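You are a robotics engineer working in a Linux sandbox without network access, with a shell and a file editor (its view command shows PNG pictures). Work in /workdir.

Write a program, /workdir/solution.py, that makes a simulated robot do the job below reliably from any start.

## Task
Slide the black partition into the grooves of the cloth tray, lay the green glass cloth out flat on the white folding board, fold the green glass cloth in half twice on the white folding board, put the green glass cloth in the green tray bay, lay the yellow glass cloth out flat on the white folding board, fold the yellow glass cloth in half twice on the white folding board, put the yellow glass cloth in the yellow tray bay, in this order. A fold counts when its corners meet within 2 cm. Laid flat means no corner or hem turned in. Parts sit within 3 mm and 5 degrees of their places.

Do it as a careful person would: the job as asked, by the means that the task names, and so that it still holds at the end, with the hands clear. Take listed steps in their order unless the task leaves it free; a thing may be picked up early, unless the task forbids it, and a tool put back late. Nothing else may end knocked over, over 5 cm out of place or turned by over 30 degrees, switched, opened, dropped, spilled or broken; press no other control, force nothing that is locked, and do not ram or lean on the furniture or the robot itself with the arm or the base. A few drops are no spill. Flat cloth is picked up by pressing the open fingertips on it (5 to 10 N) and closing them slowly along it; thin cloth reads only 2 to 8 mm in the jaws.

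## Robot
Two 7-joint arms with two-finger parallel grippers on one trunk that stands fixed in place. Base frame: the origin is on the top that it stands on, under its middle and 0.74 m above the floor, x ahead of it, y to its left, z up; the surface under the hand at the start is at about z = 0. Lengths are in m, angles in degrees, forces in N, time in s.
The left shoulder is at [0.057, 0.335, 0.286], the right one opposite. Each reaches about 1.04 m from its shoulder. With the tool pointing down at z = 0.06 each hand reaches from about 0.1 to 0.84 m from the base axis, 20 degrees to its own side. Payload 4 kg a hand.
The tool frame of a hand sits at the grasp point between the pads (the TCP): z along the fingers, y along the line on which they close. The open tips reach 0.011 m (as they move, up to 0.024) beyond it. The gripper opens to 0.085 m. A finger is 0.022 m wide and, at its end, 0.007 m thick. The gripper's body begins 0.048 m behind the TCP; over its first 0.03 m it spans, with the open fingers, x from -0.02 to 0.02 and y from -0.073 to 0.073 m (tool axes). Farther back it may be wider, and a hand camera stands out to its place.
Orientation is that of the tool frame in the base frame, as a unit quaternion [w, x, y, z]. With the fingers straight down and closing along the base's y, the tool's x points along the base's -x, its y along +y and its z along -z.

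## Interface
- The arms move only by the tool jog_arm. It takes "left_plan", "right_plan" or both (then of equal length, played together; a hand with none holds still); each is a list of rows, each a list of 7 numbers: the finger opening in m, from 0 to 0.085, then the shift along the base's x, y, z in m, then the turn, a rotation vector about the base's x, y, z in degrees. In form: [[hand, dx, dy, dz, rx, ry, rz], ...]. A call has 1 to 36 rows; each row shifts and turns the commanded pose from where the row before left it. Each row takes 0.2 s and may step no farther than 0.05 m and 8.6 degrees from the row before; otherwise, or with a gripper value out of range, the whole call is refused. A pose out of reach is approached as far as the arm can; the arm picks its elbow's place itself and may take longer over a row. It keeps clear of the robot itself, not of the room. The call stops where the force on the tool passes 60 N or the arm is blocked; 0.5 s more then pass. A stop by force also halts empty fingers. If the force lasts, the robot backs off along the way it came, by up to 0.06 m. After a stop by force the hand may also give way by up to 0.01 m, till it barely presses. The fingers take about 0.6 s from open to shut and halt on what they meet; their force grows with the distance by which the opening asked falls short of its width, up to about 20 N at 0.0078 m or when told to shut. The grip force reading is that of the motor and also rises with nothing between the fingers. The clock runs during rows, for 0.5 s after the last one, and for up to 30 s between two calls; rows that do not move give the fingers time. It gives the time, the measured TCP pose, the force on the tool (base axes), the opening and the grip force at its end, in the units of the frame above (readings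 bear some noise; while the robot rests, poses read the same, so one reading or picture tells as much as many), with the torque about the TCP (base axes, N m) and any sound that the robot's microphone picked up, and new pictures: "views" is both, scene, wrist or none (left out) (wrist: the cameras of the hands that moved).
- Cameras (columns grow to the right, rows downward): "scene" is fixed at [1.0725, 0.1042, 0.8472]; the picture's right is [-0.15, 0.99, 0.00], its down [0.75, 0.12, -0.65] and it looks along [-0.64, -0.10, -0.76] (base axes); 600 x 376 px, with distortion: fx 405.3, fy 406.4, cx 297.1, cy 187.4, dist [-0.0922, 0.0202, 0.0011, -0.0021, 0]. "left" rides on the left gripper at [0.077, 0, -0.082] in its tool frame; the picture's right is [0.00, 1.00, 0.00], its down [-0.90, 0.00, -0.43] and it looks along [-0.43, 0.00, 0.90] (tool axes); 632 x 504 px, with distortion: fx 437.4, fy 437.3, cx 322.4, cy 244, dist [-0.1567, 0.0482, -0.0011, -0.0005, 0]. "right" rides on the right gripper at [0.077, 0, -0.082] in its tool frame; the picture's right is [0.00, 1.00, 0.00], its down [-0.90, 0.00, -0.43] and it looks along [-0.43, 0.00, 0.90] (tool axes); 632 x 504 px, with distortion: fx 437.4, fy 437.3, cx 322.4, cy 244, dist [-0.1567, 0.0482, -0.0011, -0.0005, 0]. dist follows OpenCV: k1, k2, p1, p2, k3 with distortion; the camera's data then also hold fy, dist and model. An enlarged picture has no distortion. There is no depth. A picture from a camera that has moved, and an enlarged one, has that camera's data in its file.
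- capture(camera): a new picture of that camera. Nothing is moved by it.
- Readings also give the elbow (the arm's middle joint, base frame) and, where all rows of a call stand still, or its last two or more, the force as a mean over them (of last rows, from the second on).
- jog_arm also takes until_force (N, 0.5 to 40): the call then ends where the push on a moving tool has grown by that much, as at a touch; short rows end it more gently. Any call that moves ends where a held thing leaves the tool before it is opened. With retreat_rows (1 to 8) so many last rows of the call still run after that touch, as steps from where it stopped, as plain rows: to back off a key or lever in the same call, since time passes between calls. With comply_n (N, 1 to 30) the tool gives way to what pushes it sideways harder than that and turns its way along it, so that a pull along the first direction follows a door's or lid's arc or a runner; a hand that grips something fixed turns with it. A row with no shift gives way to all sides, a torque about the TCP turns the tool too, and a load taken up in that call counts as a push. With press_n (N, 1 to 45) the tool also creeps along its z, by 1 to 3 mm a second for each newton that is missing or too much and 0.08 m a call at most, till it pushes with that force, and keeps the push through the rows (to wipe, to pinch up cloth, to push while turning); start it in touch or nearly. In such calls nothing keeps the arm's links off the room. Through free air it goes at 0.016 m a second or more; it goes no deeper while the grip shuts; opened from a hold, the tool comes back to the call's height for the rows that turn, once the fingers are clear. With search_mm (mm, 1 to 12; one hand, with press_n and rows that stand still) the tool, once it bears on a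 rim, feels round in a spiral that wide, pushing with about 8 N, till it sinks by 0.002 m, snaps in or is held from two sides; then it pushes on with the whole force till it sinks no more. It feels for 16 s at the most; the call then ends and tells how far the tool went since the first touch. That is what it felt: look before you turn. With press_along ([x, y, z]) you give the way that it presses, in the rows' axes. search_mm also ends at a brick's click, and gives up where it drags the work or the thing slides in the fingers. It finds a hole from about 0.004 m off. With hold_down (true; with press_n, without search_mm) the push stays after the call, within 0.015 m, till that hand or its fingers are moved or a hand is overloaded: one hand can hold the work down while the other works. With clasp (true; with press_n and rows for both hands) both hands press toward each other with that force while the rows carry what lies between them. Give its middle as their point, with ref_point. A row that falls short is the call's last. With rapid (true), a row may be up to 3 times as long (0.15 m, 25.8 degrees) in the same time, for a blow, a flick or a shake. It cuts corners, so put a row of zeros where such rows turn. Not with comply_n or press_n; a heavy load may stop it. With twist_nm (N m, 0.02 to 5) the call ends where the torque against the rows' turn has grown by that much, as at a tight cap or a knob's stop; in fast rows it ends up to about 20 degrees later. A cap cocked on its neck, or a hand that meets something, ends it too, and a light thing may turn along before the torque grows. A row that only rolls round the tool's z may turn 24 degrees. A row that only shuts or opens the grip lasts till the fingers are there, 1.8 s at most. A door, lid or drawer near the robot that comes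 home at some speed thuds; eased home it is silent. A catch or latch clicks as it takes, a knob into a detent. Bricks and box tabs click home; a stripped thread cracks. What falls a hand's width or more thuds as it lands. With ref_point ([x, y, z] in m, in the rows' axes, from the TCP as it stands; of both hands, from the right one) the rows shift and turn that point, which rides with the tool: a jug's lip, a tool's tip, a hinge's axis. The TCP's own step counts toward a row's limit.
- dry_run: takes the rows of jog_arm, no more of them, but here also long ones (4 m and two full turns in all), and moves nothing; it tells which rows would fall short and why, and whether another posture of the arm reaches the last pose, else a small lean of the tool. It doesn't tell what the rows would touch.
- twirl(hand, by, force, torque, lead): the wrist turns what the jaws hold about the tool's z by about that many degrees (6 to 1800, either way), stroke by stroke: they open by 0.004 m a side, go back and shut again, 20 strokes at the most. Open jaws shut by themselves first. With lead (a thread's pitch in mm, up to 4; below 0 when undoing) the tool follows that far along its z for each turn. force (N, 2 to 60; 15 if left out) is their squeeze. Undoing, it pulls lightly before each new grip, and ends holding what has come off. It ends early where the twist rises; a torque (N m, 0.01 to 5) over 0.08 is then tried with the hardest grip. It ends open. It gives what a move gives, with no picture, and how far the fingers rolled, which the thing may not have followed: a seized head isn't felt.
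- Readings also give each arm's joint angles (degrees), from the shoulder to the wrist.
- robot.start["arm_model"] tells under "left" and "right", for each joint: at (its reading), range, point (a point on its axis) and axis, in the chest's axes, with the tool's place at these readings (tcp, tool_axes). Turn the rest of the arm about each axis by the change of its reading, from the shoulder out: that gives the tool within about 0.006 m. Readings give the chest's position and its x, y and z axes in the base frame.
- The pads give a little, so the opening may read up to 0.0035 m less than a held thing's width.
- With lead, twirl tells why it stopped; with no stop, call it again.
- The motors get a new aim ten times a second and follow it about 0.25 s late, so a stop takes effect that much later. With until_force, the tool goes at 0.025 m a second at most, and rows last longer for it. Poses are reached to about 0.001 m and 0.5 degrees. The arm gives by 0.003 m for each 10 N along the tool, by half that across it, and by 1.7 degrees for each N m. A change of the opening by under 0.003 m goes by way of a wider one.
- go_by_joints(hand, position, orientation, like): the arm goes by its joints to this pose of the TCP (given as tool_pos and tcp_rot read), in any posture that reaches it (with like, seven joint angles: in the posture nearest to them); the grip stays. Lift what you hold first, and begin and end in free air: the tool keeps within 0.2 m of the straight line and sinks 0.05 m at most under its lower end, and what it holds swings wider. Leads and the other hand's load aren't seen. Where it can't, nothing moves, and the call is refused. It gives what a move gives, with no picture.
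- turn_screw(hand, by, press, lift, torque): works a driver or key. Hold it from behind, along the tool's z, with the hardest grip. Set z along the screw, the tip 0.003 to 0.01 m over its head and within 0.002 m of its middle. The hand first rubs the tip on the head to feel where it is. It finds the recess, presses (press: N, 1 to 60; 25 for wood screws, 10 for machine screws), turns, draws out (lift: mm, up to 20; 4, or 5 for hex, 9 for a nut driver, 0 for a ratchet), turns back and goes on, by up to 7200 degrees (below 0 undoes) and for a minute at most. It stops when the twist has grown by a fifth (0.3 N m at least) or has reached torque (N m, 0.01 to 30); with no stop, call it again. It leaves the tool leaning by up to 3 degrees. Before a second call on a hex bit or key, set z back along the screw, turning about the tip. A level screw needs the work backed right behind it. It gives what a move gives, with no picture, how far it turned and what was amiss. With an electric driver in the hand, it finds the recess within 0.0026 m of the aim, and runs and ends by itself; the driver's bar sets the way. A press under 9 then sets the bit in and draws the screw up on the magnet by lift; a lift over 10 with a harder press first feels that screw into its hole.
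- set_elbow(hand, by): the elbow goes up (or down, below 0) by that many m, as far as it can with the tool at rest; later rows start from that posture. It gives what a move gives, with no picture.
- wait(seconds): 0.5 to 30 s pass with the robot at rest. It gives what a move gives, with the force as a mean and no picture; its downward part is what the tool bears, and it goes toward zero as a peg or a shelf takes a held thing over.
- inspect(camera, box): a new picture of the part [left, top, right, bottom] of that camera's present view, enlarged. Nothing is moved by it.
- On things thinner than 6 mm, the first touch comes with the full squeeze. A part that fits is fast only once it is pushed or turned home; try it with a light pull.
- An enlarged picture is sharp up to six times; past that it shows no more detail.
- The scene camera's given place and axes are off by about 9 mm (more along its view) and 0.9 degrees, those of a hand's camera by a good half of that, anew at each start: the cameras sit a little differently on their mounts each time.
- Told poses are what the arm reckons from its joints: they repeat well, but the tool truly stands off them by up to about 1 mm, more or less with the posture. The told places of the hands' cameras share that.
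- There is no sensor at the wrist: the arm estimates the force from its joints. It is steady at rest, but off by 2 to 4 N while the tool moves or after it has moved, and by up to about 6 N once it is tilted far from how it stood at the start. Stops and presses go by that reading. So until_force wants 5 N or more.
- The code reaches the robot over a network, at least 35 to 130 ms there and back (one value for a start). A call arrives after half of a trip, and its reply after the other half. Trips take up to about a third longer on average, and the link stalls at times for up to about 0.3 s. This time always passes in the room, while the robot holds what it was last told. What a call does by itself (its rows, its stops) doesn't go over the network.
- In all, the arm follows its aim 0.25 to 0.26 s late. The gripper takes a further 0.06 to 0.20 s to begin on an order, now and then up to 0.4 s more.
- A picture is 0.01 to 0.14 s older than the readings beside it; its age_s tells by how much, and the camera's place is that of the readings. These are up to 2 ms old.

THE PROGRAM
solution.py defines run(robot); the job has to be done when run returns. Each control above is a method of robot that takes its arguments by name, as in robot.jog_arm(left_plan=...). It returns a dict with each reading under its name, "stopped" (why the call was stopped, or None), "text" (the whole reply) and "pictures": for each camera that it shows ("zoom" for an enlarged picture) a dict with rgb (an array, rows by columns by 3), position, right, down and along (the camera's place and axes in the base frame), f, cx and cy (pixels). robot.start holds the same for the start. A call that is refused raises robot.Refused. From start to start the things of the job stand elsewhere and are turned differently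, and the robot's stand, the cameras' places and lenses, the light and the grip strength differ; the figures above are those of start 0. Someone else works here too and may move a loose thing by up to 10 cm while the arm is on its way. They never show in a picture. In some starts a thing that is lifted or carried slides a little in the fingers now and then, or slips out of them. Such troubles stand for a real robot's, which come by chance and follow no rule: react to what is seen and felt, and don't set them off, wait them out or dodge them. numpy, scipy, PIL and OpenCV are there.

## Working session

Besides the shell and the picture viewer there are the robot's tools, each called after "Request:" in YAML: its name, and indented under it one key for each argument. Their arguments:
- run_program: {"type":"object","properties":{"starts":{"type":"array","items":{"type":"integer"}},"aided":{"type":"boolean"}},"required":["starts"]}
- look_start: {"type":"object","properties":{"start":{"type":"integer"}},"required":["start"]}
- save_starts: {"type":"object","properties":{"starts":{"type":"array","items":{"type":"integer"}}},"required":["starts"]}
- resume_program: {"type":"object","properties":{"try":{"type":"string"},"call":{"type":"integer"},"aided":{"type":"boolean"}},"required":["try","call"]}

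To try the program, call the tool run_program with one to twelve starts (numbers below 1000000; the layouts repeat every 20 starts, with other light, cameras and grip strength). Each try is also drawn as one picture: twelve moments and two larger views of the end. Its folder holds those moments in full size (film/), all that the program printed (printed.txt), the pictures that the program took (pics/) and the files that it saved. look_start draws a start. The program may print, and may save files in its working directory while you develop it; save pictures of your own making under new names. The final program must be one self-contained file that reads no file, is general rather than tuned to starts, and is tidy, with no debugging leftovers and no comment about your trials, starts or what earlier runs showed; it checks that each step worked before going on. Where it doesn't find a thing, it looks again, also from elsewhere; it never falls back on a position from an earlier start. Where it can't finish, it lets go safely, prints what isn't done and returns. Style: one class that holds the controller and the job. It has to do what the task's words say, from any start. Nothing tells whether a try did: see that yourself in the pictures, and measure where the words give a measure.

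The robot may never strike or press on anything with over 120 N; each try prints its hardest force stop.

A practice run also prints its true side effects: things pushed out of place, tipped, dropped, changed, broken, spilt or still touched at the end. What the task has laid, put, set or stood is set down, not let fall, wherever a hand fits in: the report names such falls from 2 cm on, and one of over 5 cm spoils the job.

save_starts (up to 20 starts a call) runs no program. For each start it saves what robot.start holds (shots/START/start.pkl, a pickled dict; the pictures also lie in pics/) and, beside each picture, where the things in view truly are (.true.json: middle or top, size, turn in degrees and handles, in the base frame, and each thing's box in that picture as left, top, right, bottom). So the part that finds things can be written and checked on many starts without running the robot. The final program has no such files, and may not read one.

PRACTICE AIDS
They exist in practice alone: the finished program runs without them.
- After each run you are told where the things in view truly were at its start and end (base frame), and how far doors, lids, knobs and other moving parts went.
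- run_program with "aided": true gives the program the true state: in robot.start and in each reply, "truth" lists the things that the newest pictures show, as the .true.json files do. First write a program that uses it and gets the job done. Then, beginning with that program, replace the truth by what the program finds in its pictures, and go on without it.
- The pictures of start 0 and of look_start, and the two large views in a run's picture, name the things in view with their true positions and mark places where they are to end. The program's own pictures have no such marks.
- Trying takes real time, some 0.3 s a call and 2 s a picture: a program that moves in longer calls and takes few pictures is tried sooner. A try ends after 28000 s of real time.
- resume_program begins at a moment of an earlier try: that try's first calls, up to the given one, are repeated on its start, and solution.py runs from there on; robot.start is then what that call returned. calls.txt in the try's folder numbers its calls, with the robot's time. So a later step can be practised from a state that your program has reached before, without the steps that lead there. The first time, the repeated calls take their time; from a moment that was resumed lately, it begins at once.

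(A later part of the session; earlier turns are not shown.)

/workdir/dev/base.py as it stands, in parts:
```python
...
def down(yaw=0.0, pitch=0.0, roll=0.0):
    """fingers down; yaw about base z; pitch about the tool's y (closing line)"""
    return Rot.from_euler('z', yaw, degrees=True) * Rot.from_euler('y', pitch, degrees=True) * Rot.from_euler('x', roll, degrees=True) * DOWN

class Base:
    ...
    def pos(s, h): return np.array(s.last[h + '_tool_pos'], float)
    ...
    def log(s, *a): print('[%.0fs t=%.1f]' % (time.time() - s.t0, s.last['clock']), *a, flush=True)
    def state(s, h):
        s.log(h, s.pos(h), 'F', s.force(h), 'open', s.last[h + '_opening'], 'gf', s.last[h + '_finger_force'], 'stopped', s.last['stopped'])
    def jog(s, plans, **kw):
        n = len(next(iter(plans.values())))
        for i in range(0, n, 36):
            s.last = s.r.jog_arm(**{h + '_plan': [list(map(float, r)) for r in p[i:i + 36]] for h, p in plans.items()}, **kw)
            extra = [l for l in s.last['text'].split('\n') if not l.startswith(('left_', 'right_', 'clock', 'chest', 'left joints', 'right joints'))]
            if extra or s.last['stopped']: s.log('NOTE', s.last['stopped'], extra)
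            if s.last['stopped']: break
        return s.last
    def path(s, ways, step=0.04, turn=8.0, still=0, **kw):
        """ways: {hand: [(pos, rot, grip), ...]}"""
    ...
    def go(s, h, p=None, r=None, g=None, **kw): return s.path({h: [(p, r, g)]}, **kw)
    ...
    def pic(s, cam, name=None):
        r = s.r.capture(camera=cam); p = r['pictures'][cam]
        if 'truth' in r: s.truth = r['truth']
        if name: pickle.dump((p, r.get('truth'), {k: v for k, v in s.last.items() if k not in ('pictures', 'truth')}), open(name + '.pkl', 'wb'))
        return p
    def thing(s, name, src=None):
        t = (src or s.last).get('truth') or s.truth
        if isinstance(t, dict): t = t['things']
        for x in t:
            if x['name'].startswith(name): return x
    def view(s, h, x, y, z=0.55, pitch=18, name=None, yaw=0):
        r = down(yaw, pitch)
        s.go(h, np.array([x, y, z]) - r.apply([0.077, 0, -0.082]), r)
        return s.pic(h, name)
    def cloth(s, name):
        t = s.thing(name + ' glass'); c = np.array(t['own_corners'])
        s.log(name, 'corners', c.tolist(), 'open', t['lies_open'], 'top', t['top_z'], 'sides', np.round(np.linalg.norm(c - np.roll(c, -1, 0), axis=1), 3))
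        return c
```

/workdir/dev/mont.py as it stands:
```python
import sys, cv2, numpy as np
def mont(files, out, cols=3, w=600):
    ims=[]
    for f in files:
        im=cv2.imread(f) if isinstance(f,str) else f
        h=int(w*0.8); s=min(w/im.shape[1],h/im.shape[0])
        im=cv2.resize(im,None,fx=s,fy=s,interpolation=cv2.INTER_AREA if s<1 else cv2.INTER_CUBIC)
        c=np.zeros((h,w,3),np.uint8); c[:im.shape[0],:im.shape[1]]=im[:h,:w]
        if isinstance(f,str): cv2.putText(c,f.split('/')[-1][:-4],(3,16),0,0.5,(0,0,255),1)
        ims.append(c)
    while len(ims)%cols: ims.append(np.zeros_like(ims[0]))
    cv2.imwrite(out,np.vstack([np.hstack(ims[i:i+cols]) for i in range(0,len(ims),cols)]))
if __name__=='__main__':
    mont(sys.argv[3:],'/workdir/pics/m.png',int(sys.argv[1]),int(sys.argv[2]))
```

View /workdir/pics/m.png

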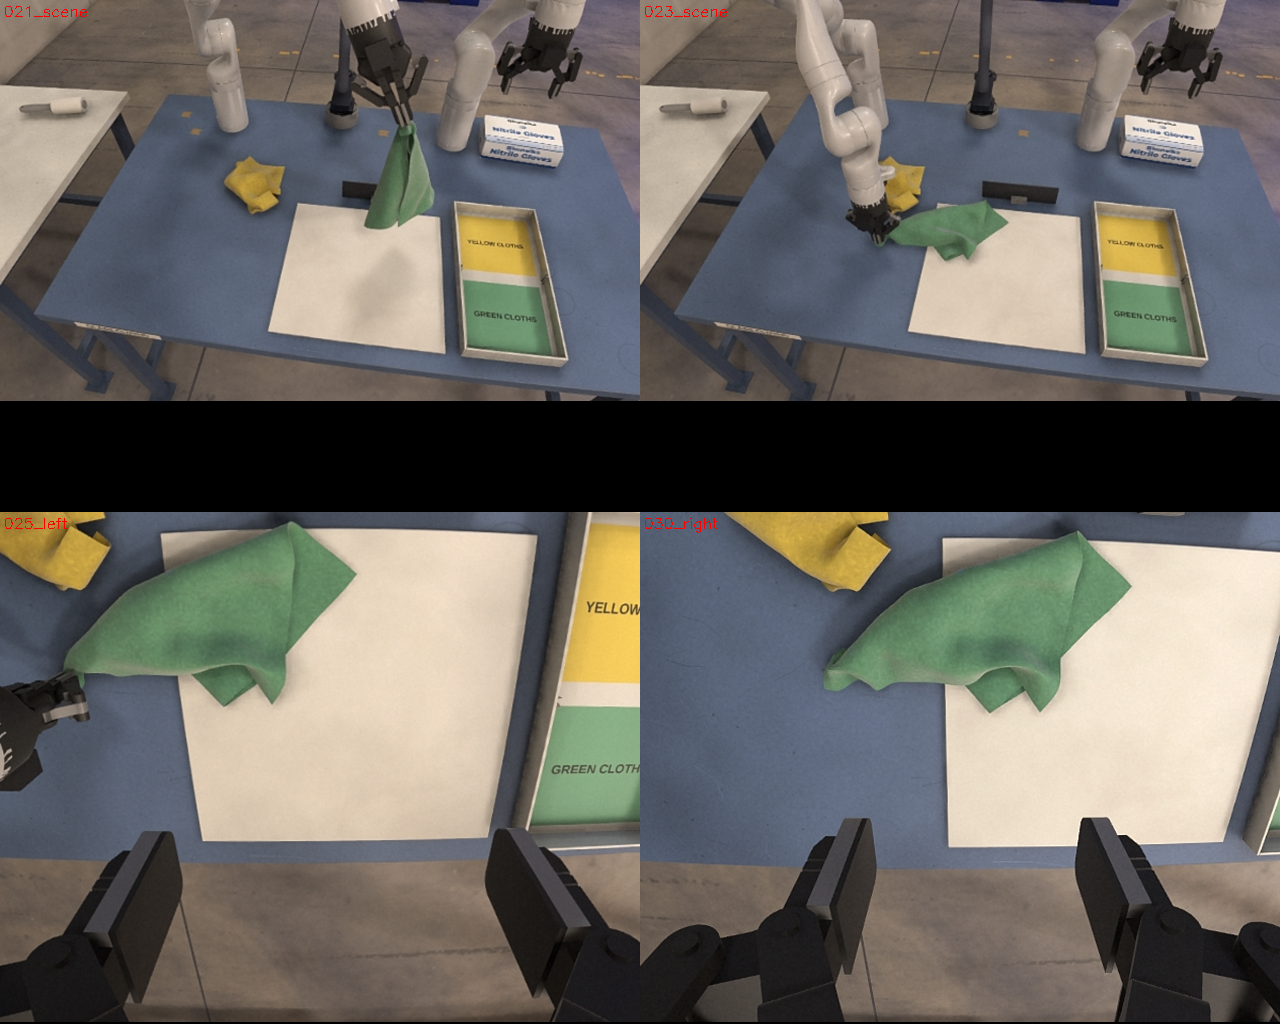

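```bash
cd /workdir && cat >> dev/base.py <<'EOF'
    def pinch(s, spec, w=0.03, force=7, n=5):
        """spec: {hand: (xy, rot, surface z)}"""
        s.path({h: [((*xy, z + 0.07), r, w), ((*xy, z + 0.028), r, w)] for h, (xy, r, z) in spec.items()})
        plans = {h: [[w, 0, 0, 0, 0, 0, 0]] * 3 + [[w * (1 - (i + 1) / n), 0, 0, 0, 0, 0, 0] for i in range(n)] for h in spec}
        s.jog(plans, press_n=force)
        for h in spec: s.grip[h] = 0.0; s.state(h)
    def unpinch(s, hands, w=0.04, force=4, n=4):
        plans = {h: [[0, 0, 0, 0, 0, 0, 0]] * 2 + [[w * ((i + 1) / n), 0, 0, 0, 0, 0, 0] for i in range(n)] for h in hands}
        s.jog(plans, press_n=force)
        for h in hands: s.grip[h] = w; s.state(h)
EOF
cat > dev/e3.py <<'EOF'
def run(robot):
    s = Base(robot)
    s.go('right', (0.50, -0.15, 0.2), down(0))
    s.pinch({'left': ((0.401, 0.091), down(90), 0.006)})
    s.pic('left')
    s.go('left', (0.38, 0.11, 0.06))
    s.pic('scene'); c = s.cloth('green')
    s.pinch({'right': ((c[0][0]-0.018, c[0][1]), down(0), 0.008)})
    s.pic('right'); s.pic('scene')
    s.path({'left': [((0.45, 0.16, 0.2), down(45)), ((0.62, 0.215, 0.33), down(0, -20))], 'right': [((0.5, -0.0, 0.2), down(0)), ((0.62, -0.005, 0.33), down(0, -20))]}, still=3)
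    s.pic('scene'); c = s.cloth('green'); s.state('left'); s.state('right')
EOF
cat dev/base.py dev/e3.py > solution.py; tail -1 runs/006_start0/calls.txt
```

```text
24 35.6 s capture
```

Request:
resume_program:
  try: "006_start0"
  call: 24
  aided: true

```text
start 0: the program ran to its end; ended at 54 s after 12 calls; force stops 0; side effects: cloth green is still touched; picture: runs/007_start0/film.png
truly, at the start (base frame, m): partition middle [0.32, 0.13, 0.03], turned 90.0 degrees; green glass cloth middle [0.607, -0.248, 0.016], its own corners [[0.598, -0.269, 0.001], [0.715, -0.244, 0.001], [0.599, -0.246, 0.003], [0.593, -0.234, 0.003]], 36% lying open; white folding board top [0.535, 0.105, 0.005], turned 90.0 degrees; green tray bay top [0.614, 0.415, 0.004], turned 90.0 degrees; yellow glass cloth middle [0.311, -0.198, 0.014], its own corners [[0.235, -0.152, 0.003], [0.354, -0.139, 0.001], [0.225, -0.219, 0.001], [0.23, -0.135, 0.001]], 29% lying open; yellow tray bay top [0.426, 0.415, 0.004], turned 90.0 degrees; cloth tray middle [0.52, 0.415, 0.018], turned 90.0 degrees
truly, at the end (base frame, m): partition middle [0.32, 0.13, 0.03], turned 90.0 degrees; green glass cloth middle [0.593, -0.007, 0.138], its own corners [[0.64, -0.005, 0.315], [0.662, -0.019, 0.072], [0.562, 0.041, 0.006], [0.655, -0.021, 0.089]], 19% lying open; white folding board top [0.535, 0.105, 0.005], turned 90.0 degrees; green tray bay top [0.614, 0.415, 0.004], turned 90.0 degrees; yellow glass cloth middle [0.311, -0.198, 0.014], its own corners [[0.235, -0.152, 0.003], [0.354, -0.139, 0.001], [0.225, -0.219, 0.001], [0.23, -0.135, 0.001]], 29% lying open; yellow tray bay top [0.426, 0.415, 0.004], turned 90.0 degrees; cloth tray middle [0.52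, 0.415, 0.018], turned 90.0 degrees
[15s t=44.0] left [0.4015 0.0896 0.0306] F [ 1.  -0.9  6.2] open 0.0 gf 11.8 stopped None
[22s t=45.2] green corners [[0.522, 0.034, 0.016], [0.506, -0.203, 0.001], [0.48, 0.035, 0.023], [0.398, 0.113, 0.006]] open 0.42 top 0.039 sides [0.238 0.24  0.114 0.147]
[35s t=50.2] right [0.5053 0.0335 0.0317] F [-0.7 -1.4  6.7] open 0.0021 gf 18.1 stopped None
[56s t=54.3] green corners [[0.64, -0.005, 0.315], [0.648, -0.01, 0.068], [0.562, 0.041, 0.006], [0.643, -0.01, 0.085]] open 0.2 top 0.318 sides [0.247 0.118 0.124 0.23 ]
[56s t=54.3] left [0.62   0.2149 0.3302] F [ 1.1 -1.2  0.8] open 0.0 gf 11.9 stopped None
[56s t=54.3] right [ 0.618  -0.0049  0.3266] F [-0.6 -0.4  0. ] open 0.0021 gf 18.2 stopped None
```

```bash
cd /workdir; R=$(ls -d runs/* | tail -1); tail -1 $R/calls.txt; python3 dev/mont.py 3 600 $(ls $R/pics/*.png | tail -5)
```

```text
36 54.4 s capture
```

View /workdir/pics/m.png

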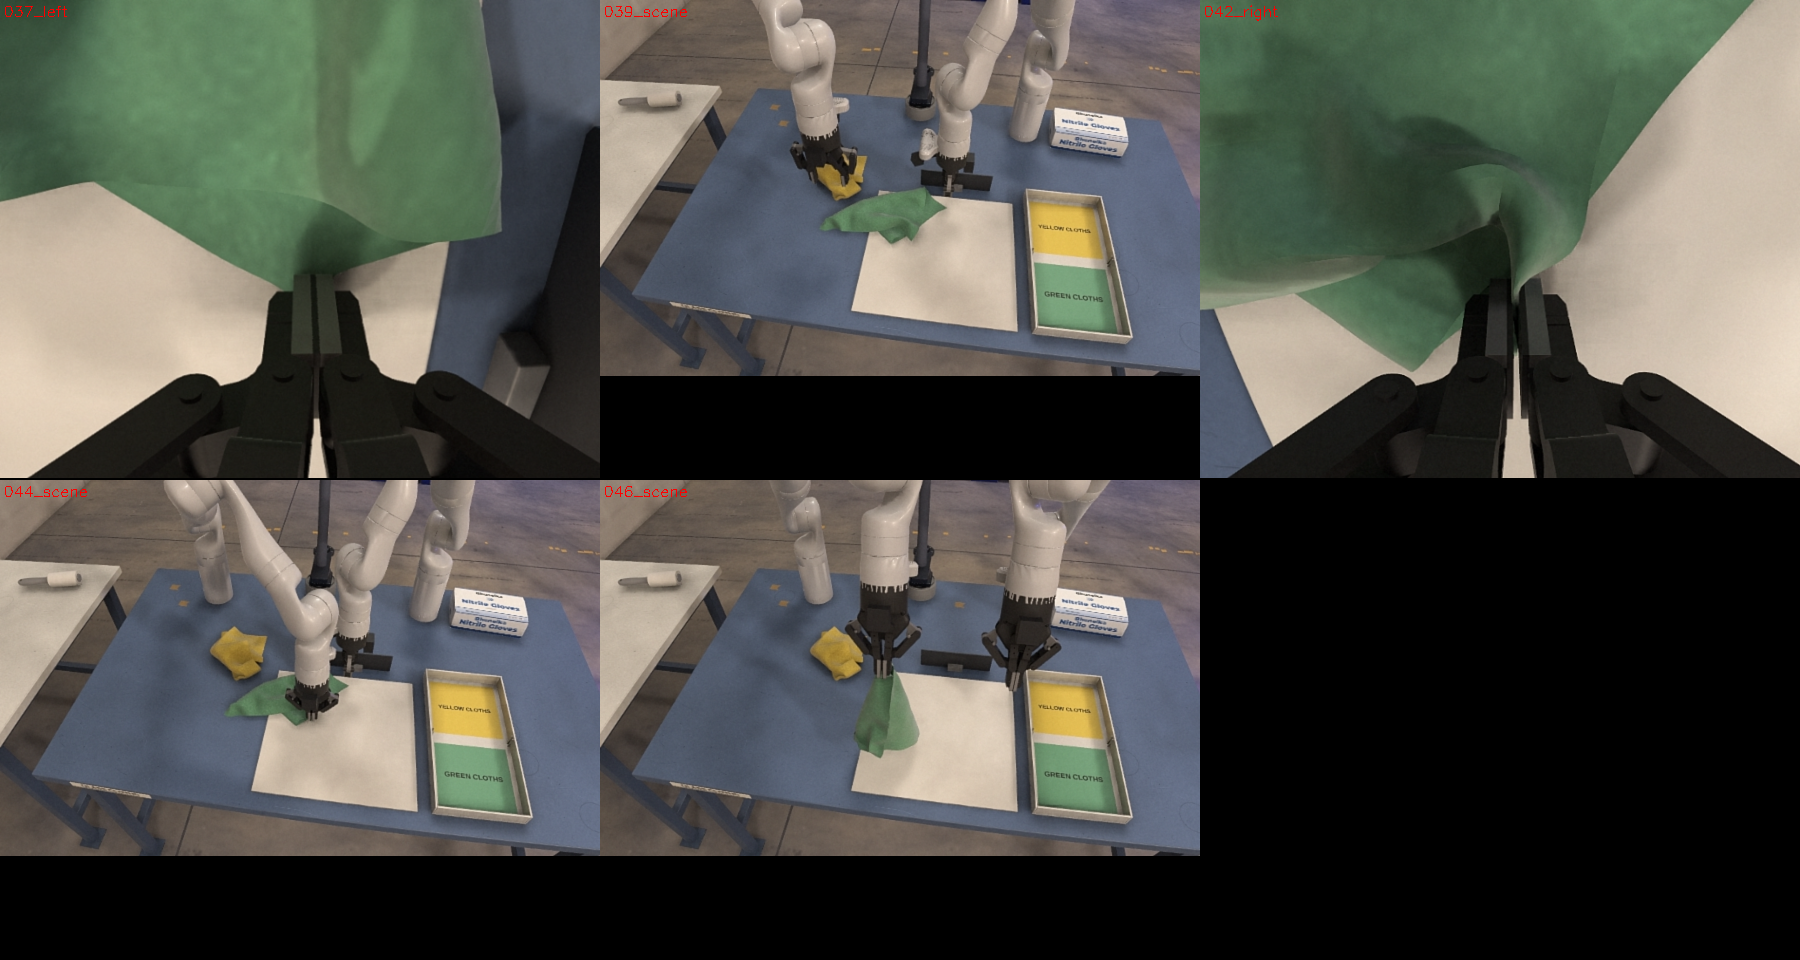

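```bash
cd /workdir && cat > dev/e4.py <<'EOF'
def run(robot):
    s = Base(robot)
    s.grip['left'] = 0.085
    s.path({'left': [((0.35, 0.42, 0.33), down(0))], 'right': [((0.54, 0.10, 0.38), down(0, -20, 20))]})
    s.path({'right': [((0.54, 0.08, 0.30),), ((0.52, -0.10, 0.12), down(0)), ((0.52, -0.17, 0.04),)]}, step=0.04)
    p = s.view('left', 0.40, 0.10, 0.45, pitch=0, name='v1'); c = s.cloth('green')
    a = s.pos('right')[:2]; tip = c[2][:2]; u = (a - tip) / np.linalg.norm(a - tip); n = np.array([-u[1], u[0]])
    s.log('dist', np.linalg.norm(a - tip))
EOF
cat dev/base.py dev/e4.py > solution.py
```

```text
(no output)
```

Request:
resume_program:
  try: "007_start0"
  call: 36
  aided: true

```text
start 0: the program ran to its end; ended at 63 s after 4 calls; force stops 0; side effects: cloth green is still touched; picture: runs/008_start0/film.png
truly, at the start (base frame, m): partition middle [0.32, 0.13, 0.03], turned 90.0 degrees; green glass cloth middle [0.607, -0.248, 0.016], its own corners [[0.598, -0.269, 0.001], [0.715, -0.244, 0.001], [0.599, -0.246, 0.003], [0.593, -0.234, 0.003]], 36% lying open; white folding board top [0.535, 0.105, 0.005], turned 90.0 degrees; green tray bay top [0.614, 0.415, 0.004], turned 90.0 degrees; yellow glass cloth middle [0.311, -0.198, 0.014], its own corners [[0.235, -0.152, 0.003], [0.354, -0.139, 0.001], [0.225, -0.219, 0.001], [0.23, -0.135, 0.001]], 29% lying open; yellow tray bay top [0.426, 0.415, 0.004], turned 90.0 degrees; cloth tray middle [0.52, 0.415, 0.018], turned 90.0 degrees
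truly, at the end (base frame, m): partition middle [0.32, 0.13, 0.03], turned 90.0 degrees; green glass cloth middle [0.476, -0.029, 0.017], its own corners [[0.537, -0.169, 0.022], [0.532, 0.042, 0.006], [0.486, 0.068, 0.006], [0.495, 0.061, 0.021]], 37% lying open; white folding board top [0.535, 0.105, 0.005], turned 90.0 degrees; green tray bay top [0.614, 0.415, 0.004], turned 90.0 degrees; yellow glass cloth middle [0.311, -0.198, 0.014], its own corners [[0.235, -0.152, 0.003], [0.354, -0.139, 0.001], [0.225, -0.219, 0.001], [0.23, -0.135, 0.001]], 29% lying open; yellow tray bay top [0.426, 0.415, 0.004], turned 90.0 degrees
[36s t=62.9] green corners [[0.537, -0.169, 0.022], [0.532, 0.042, 0.006], [0.486, 0.068, 0.006], [0.495, 0.061, 0.021]] open 0.37 top 0.037 sides [0.212 0.053 0.019 0.234]
[36s t=62.9] dist 0.23917228100262788
```

```bash
cd /workdir; R=$(ls -d runs/* | tail -1); tail -1 $R/calls.txt; python3 dev/mont.py 1 632 $(ls $R/pics/*.png | tail -1)
```

```text
40 63.0 s capture
```

View /workdir/pics/m.png

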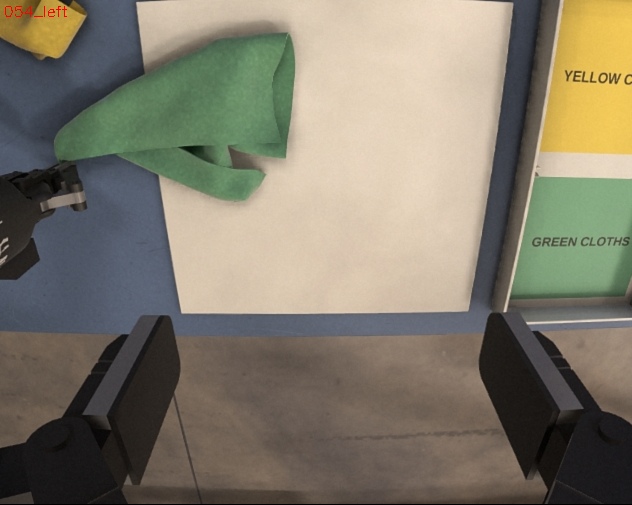

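```bash
cd /workdir && cat > dev/e5.py <<'EOF'
def run(robot):
    s = Base(robot)
    s.pinch({'left': ((0.545, 0.020), down(90), 0.008)}, w=0.045)
    s.pic('left')
    s.path({'left': [((0.55, 0.06, 0.15), down(60)), ((0.66, 0.215, 0.31), down(20, -20))], 'right': [((0.53, -0.15, 0.15), down(0)), ((0.66, -0.0, 0.31), down(0, -20))]}, still=3)
    s.pic('scene'); c = s.cloth('green'); s.state('left'); s.state('right')
    s.path({'left': [((0.67, 0.215, 0.27), down(20, -20)), ((0.40, 0.215, 0.035), down(20))], 'right': [((0.67, 0, 0.27), down(0, -20)), ((0.40, 0, 0.035), down(0))]}, step=0.03)
    s.pic('scene'); c = s.cloth('green'); s.state('left'); s.state('right')
    s.unpinch(['left', 'right'], w=0.05)
    s.path({'left': [((0.40, 0.215, 0.1),), ((0.44, 0.11, 0.36), down(0), 0.085)], 'right': [((0.40, 0, 0.1),), ((0.40, -0.2, 0.3), down(0))]})
    s.pic('left'); s.cloth('green')
EOF
cat dev/base.py dev/e5.py > solution.py
cat > dev/last.sh <<'EOF'
#!/bin/bash
# usage: last.sh ncols width npics
cd /workdir; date; R=$(ls -d runs/* | tail -1); echo $R; tail -1 $R/calls.txt; python3 dev/mont.py $1 $2 $(ls $R/pics/*.png | tail -$3)
EOF
chmod +x dev/last.sh
```

```text
(no output)
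```

Request:
resume_program:
  try: "008_start0"
  call: 40
  aided: true

```text
start 0: the program ran to its end; ended at 84 s after 10 calls; force stops 0; side effects: none; picture: runs/009_start0/film.png
truly, at the start (base frame, m): partition middle [0.32, 0.13, 0.03], turned 90.0 degrees; green glass cloth middle [0.607, -0.248, 0.016], its own corners [[0.598, -0.269, 0.001], [0.715, -0.244, 0.001], [0.599, -0.246, 0.003], [0.593, -0.234, 0.003]], 36% lying open; white folding board top [0.535, 0.105, 0.005], turned 90.0 degrees; green tray bay top [0.614, 0.415, 0.004], turned 90.0 degrees; yellow glass cloth middle [0.311, -0.198, 0.014], its own corners [[0.235, -0.152, 0.003], [0.354, -0.139, 0.001], [0.225, -0.219, 0.001], [0.23, -0.135, 0.001]], 29% lying open; yellow tray bay top [0.426, 0.415, 0.004], turned 90.0 degrees; cloth tray middle [0.52, 0.415, 0.018], turned 90.0 degrees
truly, at the end (base frame, m): partition middle [0.32, 0.13, 0.03], turned 90.0 degrees; green glass cloth middle [0.458, 0.128, 0.012], its own corners [[0.395, -0.003, 0.022], [0.422, 0.223, 0.009], [0.573, 0.198, 0.008], [0.538, 0.147, 0.006]], 52% lying open; white folding board top [0.535, 0.105, 0.005], turned 90.0 degrees; green tray bay top [0.614, 0.415, 0.004], turned 90.0 degrees; yellow glass cloth middle [0.311, -0.198, 0.014], its own corners [[0.235, -0.152, 0.003], [0.354, -0.139, 0.001], [0.225, -0.219, 0.001], [0.23, -0.135, 0.001]], 29% lying open; yellow tray bay top [0.426, 0.415, 0.004], turned 90.0 degrees
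[32s t=70.1] left [0.5458 0.0194 0.0309] F [-1.   0.3  7.1] open 0.0036 gf 19.4 stopped None
[53s t=73.7] green corners [[0.681, 0.004, 0.3], [0.69, 0.228, 0.289], [0.671, 0.22, 0.086], [0.547, 0.101, 0.103]] open 0.17 top 0.303 sides [0.224 0.204 0.173 0.257]
[53s t=73.7] left [0.6596 0.2126 0.3078] F [ 1.6 -8.1 -0.5] open 0.0036 gf 19.8 stopped None
[53s t=73.7] right [0.6587 0.0039 0.3118] F [-1.1  4.5 -0.6] open 0.0027 gf 19.2 stopped None
[70s t=77.3] green corners [[0.42, 0.001, 0.018], [0.426, 0.226, 0.007], [0.571, 0.201, 0.02], [0.538, 0.147, 0.006]] open 0.53 top 0.034 sides [0.225 0.148 0.065 0.188]
[70s t=77.3] left [0.4011 0.2152 0.0356] F [ 0.5 -7.4  0.9] open 0.0039 gf 19.9 stopped None
[70s t=77.3] right [0.4024 0.0007 0.0361] F [0.8 6.3 1.6] open 0.0033 gf 19.8 stopped None
[86s t=81.2] left [0.3998 0.2182 0.0286] F [ 0.6 -0.2  0.9] open 0.0501 gf 0.0 stopped None
[86s t=81.2] right [ 0.401  -0.0046  0.0276] F [-1.  -1.2  2.1] open 0.0504 gf 0.0 stopped None
[95s t=84.1] green corners [[0.395, -0.003, 0.022], [0.422, 0.223, 0.009], [0.573, 0.198, 0.008], [0.538, 0.147, 0.006]] open 0.52 top 0.035 sides [0.228 0.153 0.062 0.208]
```

```bash
/workdir/dev/last.sh 2 632 4
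```

```text
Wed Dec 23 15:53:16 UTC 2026
runs/009_start0
50 84.2 s capture
```

View /workdir/pics/m.png

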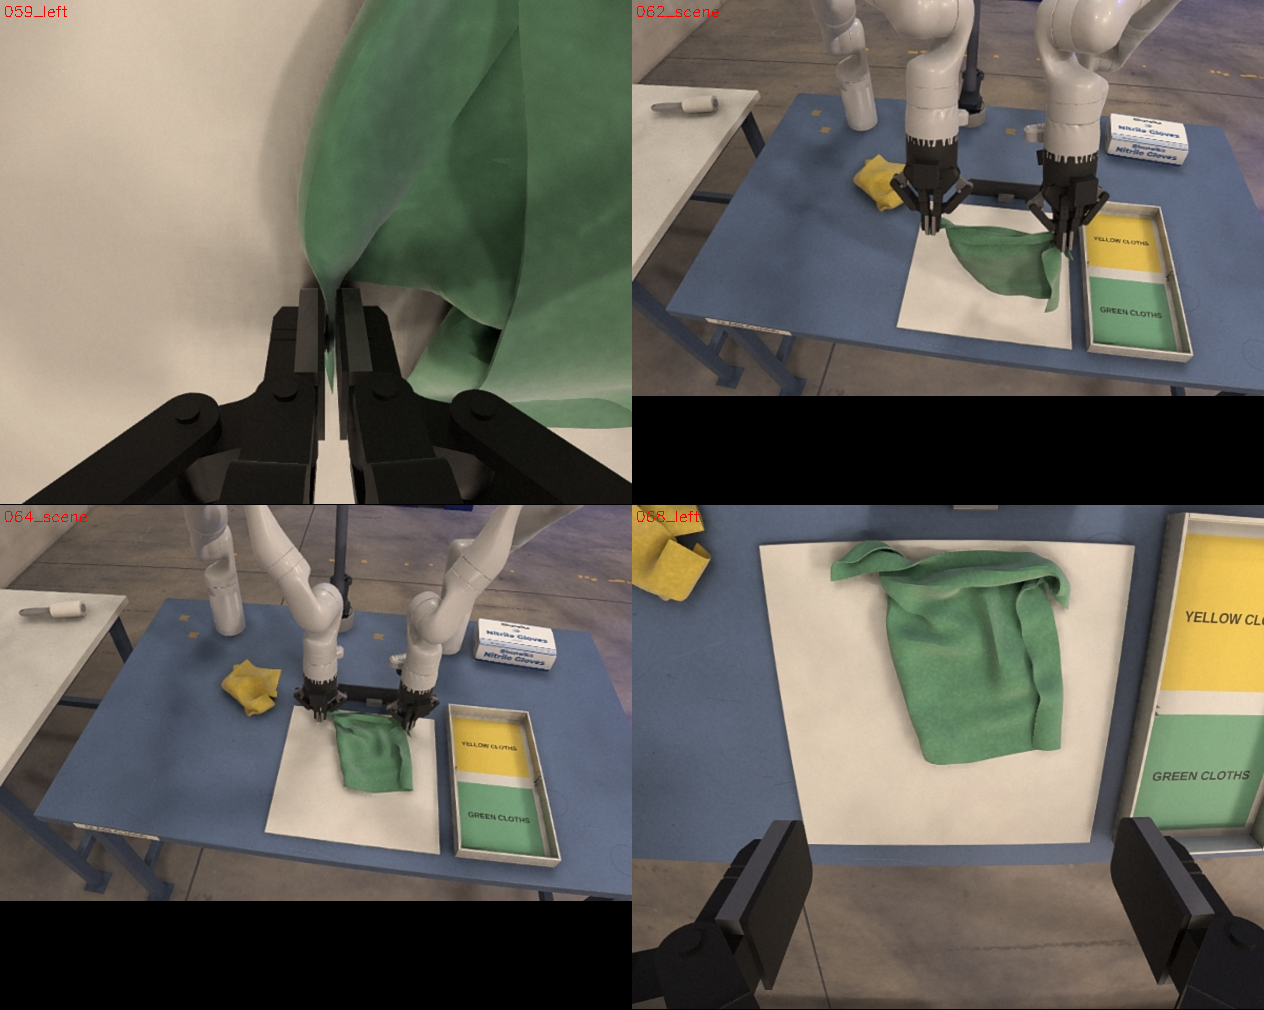

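```bash
cd /workdir && cat > dev/vis.py <<'EOF'
RES = 0.001
def project(pic, P):
    d = np.asarray(P, float) - pic['position']
    z = np.maximum(d @ pic['along'], 1e-6); x = d @ pic['right'] / z; y = d @ pic['down'] / z
    k1, k2, p1, p2, k3 = pic.get('dist', (0, 0, 0, 0, 0)); r2 = np.minimum(x * x + y * y, 2.0)
    g = 1 + r2 * (k1 + r2 * (k2 + r2 * k3))
    u = x * g + 2 * p1 * x * y + p2 * (r2 + 2 * x * x); v = y * g + p1 * (r2 + 2 * y * y) + 2 * p2 * x * y
    return np.stack([pic['cx'] + pic['f'] * u, pic['cy'] + pic.get('fy', pic['f']) * v], -1)
def top_view(pic, box, z=0.006, res=RES):
    x0, x1, y0, y1 = box
    X, Y = np.meshgrid(np.arange(x0, x1, res), np.arange(y0, y1, res), indexing='ij')
    uv = project(pic, np.stack([X, Y, np.full_like(X, z)], -1)).astype(np.float32)
    return cv2.remap(pic['rgb'], uv[..., 0], uv[..., 1], cv2.INTER_CUBIC)
def cloth_mask(im, colour):
    l = np.log(cv2.GaussianBlur(im.astype(np.float32), (0, 0), 1.0) + 8)
    a = l[..., 1] - (l[..., 0] + l[..., 2]) / 2; b = l[..., 0] - l[..., 2]
    m = (a > 0.12) & (l[..., 1] > l[..., 0] + 0.05) & (im[..., 1] > 35) if colour == 'green' else (a > 0.14) & (b > 0.6) & (l[..., 0] > l[..., 1]) & (im[..., 0] > 45)
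    return cv2.morphologyEx(m.astype(np.uint8), cv2.MORPH_OPEN, np.ones((3, 3)))
def outline(pic, colour, box, z=0.006):
    im = top_view(pic, box, z); m = cloth_mask(im, colour)
    c = max(cv2.findContours(m, cv2.RETR_EXTERNAL, cv2.CHAIN_APPROX_NONE)[0], key=cv2.contourArea)[:, 0, ::-1]
    return c * RES + [box[0], box[2]], im
def corner_near(c, p, reach=0.02, leg=0.03):
    """sharpest point of the outline near p: tip and the two hem directions"""
    k = 20; a = np.roll(c, k, 0) - c; b = np.roll(c, -k, 0) - c
    a /= np.linalg.norm(a, axis=1)[:, None]; b /= np.linalg.norm(b, axis=1)[:, None]
    sc = (a * b).sum(1) - 10 * (np.linalg.norm(c - p[:2], axis=1) > reach); i = sc.argmax()
    return c[i], a[i], b[i]
def heading(v): return float(np.degrees(np.arctan2(v[1], v[0])))
def unit(v): return np.asarray(v, float) / np.linalg.norm(v)
def vec(a): return np.array([np.cos(np.radians(a)), np.sin(np.radians(a))])
EOF
cat > dev/e6.py <<'EOF'
def run(robot):
    s = Base(robot); s.truth = robot.start['truth']
    B = np.array(s.thing('white')['top'])
    colour, k = ('green', 1) if B[1] < 0.13 else ('yellow', 2)
    c = s.cloth(colour)
    s.path({'left': [((0.33, 0.40, 0.33), down(0))], 'right': [((c[k][0] - 0.02, c[k][1], 0.15), down(0))]})
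    p = s.pic('right', 'a')
    o, im = outline(p, colour, (c[k][0] - 0.15, c[k][0] + 0.1, c[k][1] - 0.15, c[k][1] + 0.15), 0.001)
    tip, a, b = corner_near(o, c[k]); inn = unit(a + b); s.log(tip, a, b)
    yaw = heading(-inn); yaw = yaw - 360 if yaw > 15 else yaw
    s.pinch({'right': (c[k][:2] + inn * 0.022, down(yaw), 0.001)}, w=0.05)
    s.pic('right')
    x = B[0]; y = B[1]
    here = s.pos('right')
    s.path({'right': [((here[0]*0.6 + 0.2, here[1], 0.30), down((yaw - 90) / 2)), ((x - 0.02, y - 0.05, 0.40), down(-90, -20) if 0 else Rot.from_euler('x', 30, degrees=True) * down(-90)), ((x - 0.02, y + 0.06, 0.39),)]}, still=2)
    s.pic('scene'); s.cloth(colour)
    s.path({'right': [((x - 0.02, y - 0.12, 0.22), Rot.from_euler('x', 30, degrees=True) * down(-90)), ((x - 0.02, y - 0.24, 0.05), Rot.from_euler('x', 20, degrees=True) * down(-90))]}, step=0.04)
    p = s.view('left', x - 0.15, y, 0.45, pitch=0, name='v1'); c = s.cloth(colour); s.state('right')
EOF
cat dev/base.py dev/vis.py dev/e6.py > solution.py
```

```text
(no output)
```

Request:
run_program:
  starts: [0,2,11,14]
  aided: true

```text
start 0: the program ran to its end; ended at 19 s after 10 calls; force stops 0; side effects: cloth green is still touched; picture: runs/010_start0/film.png
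truly, at the start (base frame, m): partition middle [0.32, 0.13, 0.03], turned 90.0 degrees; green glass cloth middle [0.607, -0.248, 0.016], its own corners [[0.598, -0.269, 0.001], [0.715, -0.244, 0.001], [0.599, -0.246, 0.003], [0.593, -0.234, 0.003]], 36% lying open; white folding board top [0.535, 0.105, 0.005], turned 90.0 degrees; green tray bay top [0.614, 0.415, 0.004], turned 90.0 degrees; yellow glass cloth middle [0.311, -0.198, 0.014], its own corners [[0.235, -0.152, 0.003], [0.354, -0.139, 0.001], [0.225, -0.219, 0.001], [0.23, -0.135, 0.001]], 29% lying open; yellow tray bay top [0.426, 0.415, 0.004], turned 90.0 degrees; cloth tray middle [0.52, 0.415, 0.018], turned 90.0 degrees
truly, at the end (base frame, m): partition middle [0.32, 0.13, 0.03], turned 90.0 degrees; green glass cloth middle [0.545, -0.033, 0.021], its own corners [[0.488, 0.062, 0.006], [0.529, -0.108, 0.001], [0.532, -0.027, 0.02], [0.569, 0.051, 0.009]], 29% lying open; white folding board top [0.535, 0.105, 0.005], turned 90.0 degrees; green tray bay top [0.614, 0.415, 0.004], turned 90.0 degrees; yellow glass cloth middle [0.311, -0.198, 0.014], its own corners [[0.235, -0.152, 0.003], [0.354, -0.139, 0.001], [0.225, -0.219, 0.001], [0.23, -0.135, 0.001]], 29% lying open; yellow tray bay top [0.426, 0.415, 0.004], turned 90.0 degrees
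[0s t=0.0] green corners [[0.598, -0.269, 0.001], [0.715, -0.244, 0.001], [0.599, -0.246, 0.003], [0.593, -0.234, 0.003]] open 0.36 top 0.058 sides [0.12  0.116 0.013 0.035]
[4s t=2.2] [ 0.715 -0.24 ] [-0.92163538 -0.388057  ] [-0.4472136   0.89442719]
[20s t=7.9] right [ 0.6962 -0.2368  0.027 ] F [-1.4 -0.6  7.3] open 0.0015 gf 19.9 stopped None
[48s t=13.1] green corners [[0.531, 0.202, 0.123], [0.495, 0.178, 0.262], [0.527, 0.203, 0.248], [0.557, 0.164, 0.115]] open 0.15 top 0.38 sides [0.146 0.043 0.142 0.047]
[73s t=19.0] green corners [[0.488, 0.062, 0.006], [0.529, -0.108, 0.001], [0.532, -0.027, 0.02], [0.569, 0.051, 0.009]] open 0.29 top 0.058 sides [0.175 0.083 0.087 0.082]
[73s t=19.0] right [ 0.5147 -0.1348  0.0502] F [-0.6 -2.1 -1.1] open 0.0015 gf 20.1 stopped None

start 2: the program ran to its end; ended at 18 s after 10 calls; force stops 0; side effects: cloth green is still touched; picture: runs/010_start2/film.png
truly, at the start (base frame, m): partition middle [0.32, 0.13, 0.03], turned 90.0 degrees; green glass cloth middle [0.601, -0.212, 0.016], its own corners [[0.599, -0.234, 0.001], [0.703, -0.174, 0.001], [0.593, -0.212, 0.003], [0.584, -0.203, 0.003]], 36% lying open; white folding board top [0.535, 0.105, 0.005], turned 90.0 degrees; green tray bay top [0.614, 0.415, 0.004], turned 90.0 degrees; yellow glass cloth middle [0.342, -0.263, 0.014], its own corners [[0.253, -0.258, 0.003], [0.353, -0.19, 0.001], [0.276, -0.322, 0.001], [0.241, -0.245, 0.001]], 30% lying open; yellow tray bay top [0.426, 0.415, 0.004], turned 90.0 degrees; cloth tray middle [0.52, 0.415, 0.018], turned 90.0 degrees
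truly, at the end (base frame, m): partition middle [0.32, 0.13, 0.03], turned 90.0 degrees; green glass cloth middle [0.49, -0.042, 0.02], its own corners [[0.56, 0.051, 0.006], [0.504, -0.049, 0.02], [0.453, -0.038, 0.032], [0.478, 0.055, 0.007]], 32% lying open; white folding board top [0.535, 0.105, 0.005], turned 90.0 degrees; green tray bay top [0.614, 0.415, 0.004], turned 90.0 degrees; yellow glass cloth middle [0.342, -0.263, 0.014], its own corners [[0.253, -0.258, 0.003], [0.353, -0.19, 0.001], [0.276, -0.322, 0.001], [0.241, -0.245, 0.001]], 30% lying open; yellow tray bay top [0.426, 0.415, 0.004], turned 90.0 degrees
[0s t=0.0] green corners [[0.599, -0.234, 0.001], [0.703, -0.174, 0.001], [0.593, -0.212, 0.003], [0.584, -0.203, 0.003]] open 0.36 top 0.058 sides [0.12  0.116 0.013 0.034]
[4s t=2.2] [ 0.701 -0.176] [-0.76822128 -0.6401844 ] [-0.68774465  0.72595268]
[18s t=7.1] right [ 0.6835 -0.173   0.0268] F [-0.5 -0.5  7.1] open 0.0016 gf 38.1 stopped None
[40s t=11.8] green corners [[0.554, 0.212, 0.139], [0.522, 0.211, 0.27], [0.476, 0.196, 0.25], [0.462, 0.148, 0.119]] open 0.2 top 0.382 sides [0.135 0.052 0.14  0.114]
[66s t=18.1] green corners [[0.56, 0.051, 0.006], [0.504, -0.049, 0.02], [0.453, -0.038, 0.032], [0.478, 0.055, 0.007]] open 0.32 top 0.054 sides [0.115 0.054 0.099 0.082]
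[66s t=18.1] right [ 0.515  -0.1348  0.0495] F [ 0.5  1.3 -0.4] open 0.0016 gf 37.5 stopped None

start 11: the program ran to its end; ended at 27 s after 10 calls; force stops 0; side effects: cloth yellow is still touched; picture: runs/010_start11/film.png
truly, at the start (base frame, m): partition middle [0.32, 0.18, 0.03], turned 90.0 degrees; green glass cloth middle [0.604, -0.205, 0.016], its own corners [[0.599, -0.227, 0.001], [0.709, -0.18, 0.001], [0.595, -0.204, 0.003], [0.587, -0.194, 0.003]], 36% lying open; white folding board top [0.535, 0.155, 0.005], turned 90.0 degrees; green tray bay top [0.614, 0.465, 0.004], turned 90.0 degrees; yellow glass cloth middle [0.33, -0.2, 0.014], its own corners [[0.258, -0.148, 0.003], [0.378, -0.144, 0.001], [0.242, -0.214, 0.001], [0.255, -0.13, 0.001]], 30% lying open; yellow tray bay top [0.426, 0.465, 0.004], turned 90.0 degrees; cloth tray middle [0.52, 0.465, 0.018], turned 90.0 degrees
truly, at the end (base frame, m): partition middle [0.32, 0.18, 0.03], turned 90.0 degrees; green glass cloth middle [0.604, -0.205, 0.016], its own corners [[0.599, -0.227, 0.001], [0.709, -0.18, 0.001], [0.595, -0.204, 0.003], [0.587, -0.194, 0.003]], 36% lying open; white folding board top [0.535, 0.155, 0.005], turned 90.0 degrees; green tray bay top [0.614, 0.465, 0.004], turned 90.0 degrees; yellow glass cloth middle [0.525, -0.012, 0.026], its own corners [[0.479, -0.069, 0.009], [0.505, 0.097, 0.007], [0.49, -0.078, 0.001], [0.487, -0.014, 0.006]], 22% lying open; yellow tray bay top [0.426, 0.465, 0.004], turned 90.0 degrees
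[0s t=0.0] yellow corners [[0.258, -0.148, 0.003], [0.378, -0.144, 0.001], [0.242, -0.214, 0.001], [0.255, -0.13, 0.001]] open 0.3 top 0.053 sides [0.12  0.153 0.085 0.018]
[4s t=2.2] [ 0.251 -0.22 ] [0.50103627 0.86542629] [ 0.54498835 -0.83844362]
[37s t=14.9] right [ 0.2661 -0.2133  0.0287] F [ 0.9 -0.5  7.2] open 0.0044 gf 24.7 stopped None
[73s t=20.2] yellow corners [[0.477, 0.238, 0.352], [0.513, 0.325, 0.222], [0.496, 0.22, 0.34], [0.483, 0.269, 0.312]] open 0.15 top 0.401 sides [0.161 0.159 0.058 0.051]
[106s t=26.4] yellow corners [[0.479, -0.069, 0.008], [0.505, 0.097, 0.007], [0.49, -0.078, 0.001], [0.487, -0.014, 0.006]] open 0.22 top 0.058 sides [0.168 0.176 0.064 0.056]
[106s t=26.4] right [ 0.5151 -0.0852  0.0505] F [ 2.4 -1.3 -1.2] open 0.0036 gf 25.2 stopped None

start 14: the program ran to its end; ended at 29 s after 10 calls; force stops 0; side effects: cloth yellow is still touched; picture: runs/010_start14/film.png
truly, at the start (base frame, m): partition middle [0.32, 0.18, 0.03], turned 90.0 degrees; green glass cloth middle [0.588, -0.19, 0.016], its own corners [[0.579, -0.211, 0.001], [0.696, -0.187, 0.001], [0.58, -0.187, 0.003], [0.574, -0.176, 0.003]], 36% lying open; white folding board top [0.535, 0.155, 0.005], turned 90.0 degrees; green tray bay top [0.614, 0.465, 0.004], turned 90.0 degrees; yellow glass cloth middle [0.328, -0.196, 0.014], its own corners [[0.242, -0.178, 0.003], [0.349, -0.127, 0.001], [0.255, -0.245, 0.001], [0.231, -0.164, 0.001]], 29% lying open; yellow tray bay top [0.426, 0.465, 0.004], turned 90.0 degrees; cloth tray middle [0.52, 0.465, 0.018], turned 90.0 degrees
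truly, at the end (base frame, m): partition middle [0.32, 0.18, 0.03], turned 90.0 degrees; green glass cloth middle [0.588, -0.19, 0.016], its own corners [[0.579, -0.211, 0.001], [0.696, -0.187, 0.001], [0.58, -0.187, 0.003], [0.574, -0.176, 0.003]], 36% lying open; white folding board top [0.535, 0.155, 0.005], turned 90.0 degrees; green tray bay top [0.614, 0.465, 0.004], turned 90.0 degrees; yellow glass cloth middle [0.501, -0.016, 0.034], its own corners [[0.481, -0.083, 0.015], [0.469, 0.059, 0.008], [0.503, -0.074, 0.001], [0.507, -0.041, 0.001]], 19% lying open; yellow tray bay top [0.426, 0.465, 0.004], turned 90.0 degrees
[0s t=0.0] yellow corners [[0.242, -0.178, 0.003], [0.349, -0.127, 0.001], [0.255, -0.245, 0.001], [0.231, -0.164, 0.001]] open 0.29 top 0.053 sides [0.119 0.151 0.084 0.018]
[5s t=2.9] [ 0.256 -0.246] [0.14834045 0.98893635] [ 0.77193024 -0.63570725]
[40s t=16.8] right [ 0.2747 -0.2363  0.0284] F [-0.8 -0.5  7.8] open 0.0043 gf 36.5 stopped None
[78s t=22.5] yellow corners [[0.482, 0.22, 0.355], [0.472, 0.333, 0.258], [0.512, 0.222, 0.348], [0.511, 0.26, 0.314]] open 0.15 top 0.426 sides [0.149 0.148 0.051 0.064]
[111s t=28.6] yellow corners [[0.481, -0.083, 0.015], [0.469, 0.059, 0.008], [0.503, -0.074, 0.001], [0.507, -0.041, 0.001]] open 0.19 top 0.079 sides [0.143 0.137 0.033 0.051]
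[111s t=28.6] right [ 0.5146 -0.0853  0.0512] F [-0.4 -0.1 -1.6] open 0.004 gf 36.5 stopped None
```

```bash
cd /workdir; L=""; for R in $(ls -d runs/* | tail -4); do tail -1 $R/calls.txt; L="$L $(ls $R/pics/*.png | tail -3)"; done; python3 dev/mont.py 3 480 $L
```

```text
10 19.1 s capture
10 26.5 s capture
10 28.7 s capture
10 18.2 s capture
```

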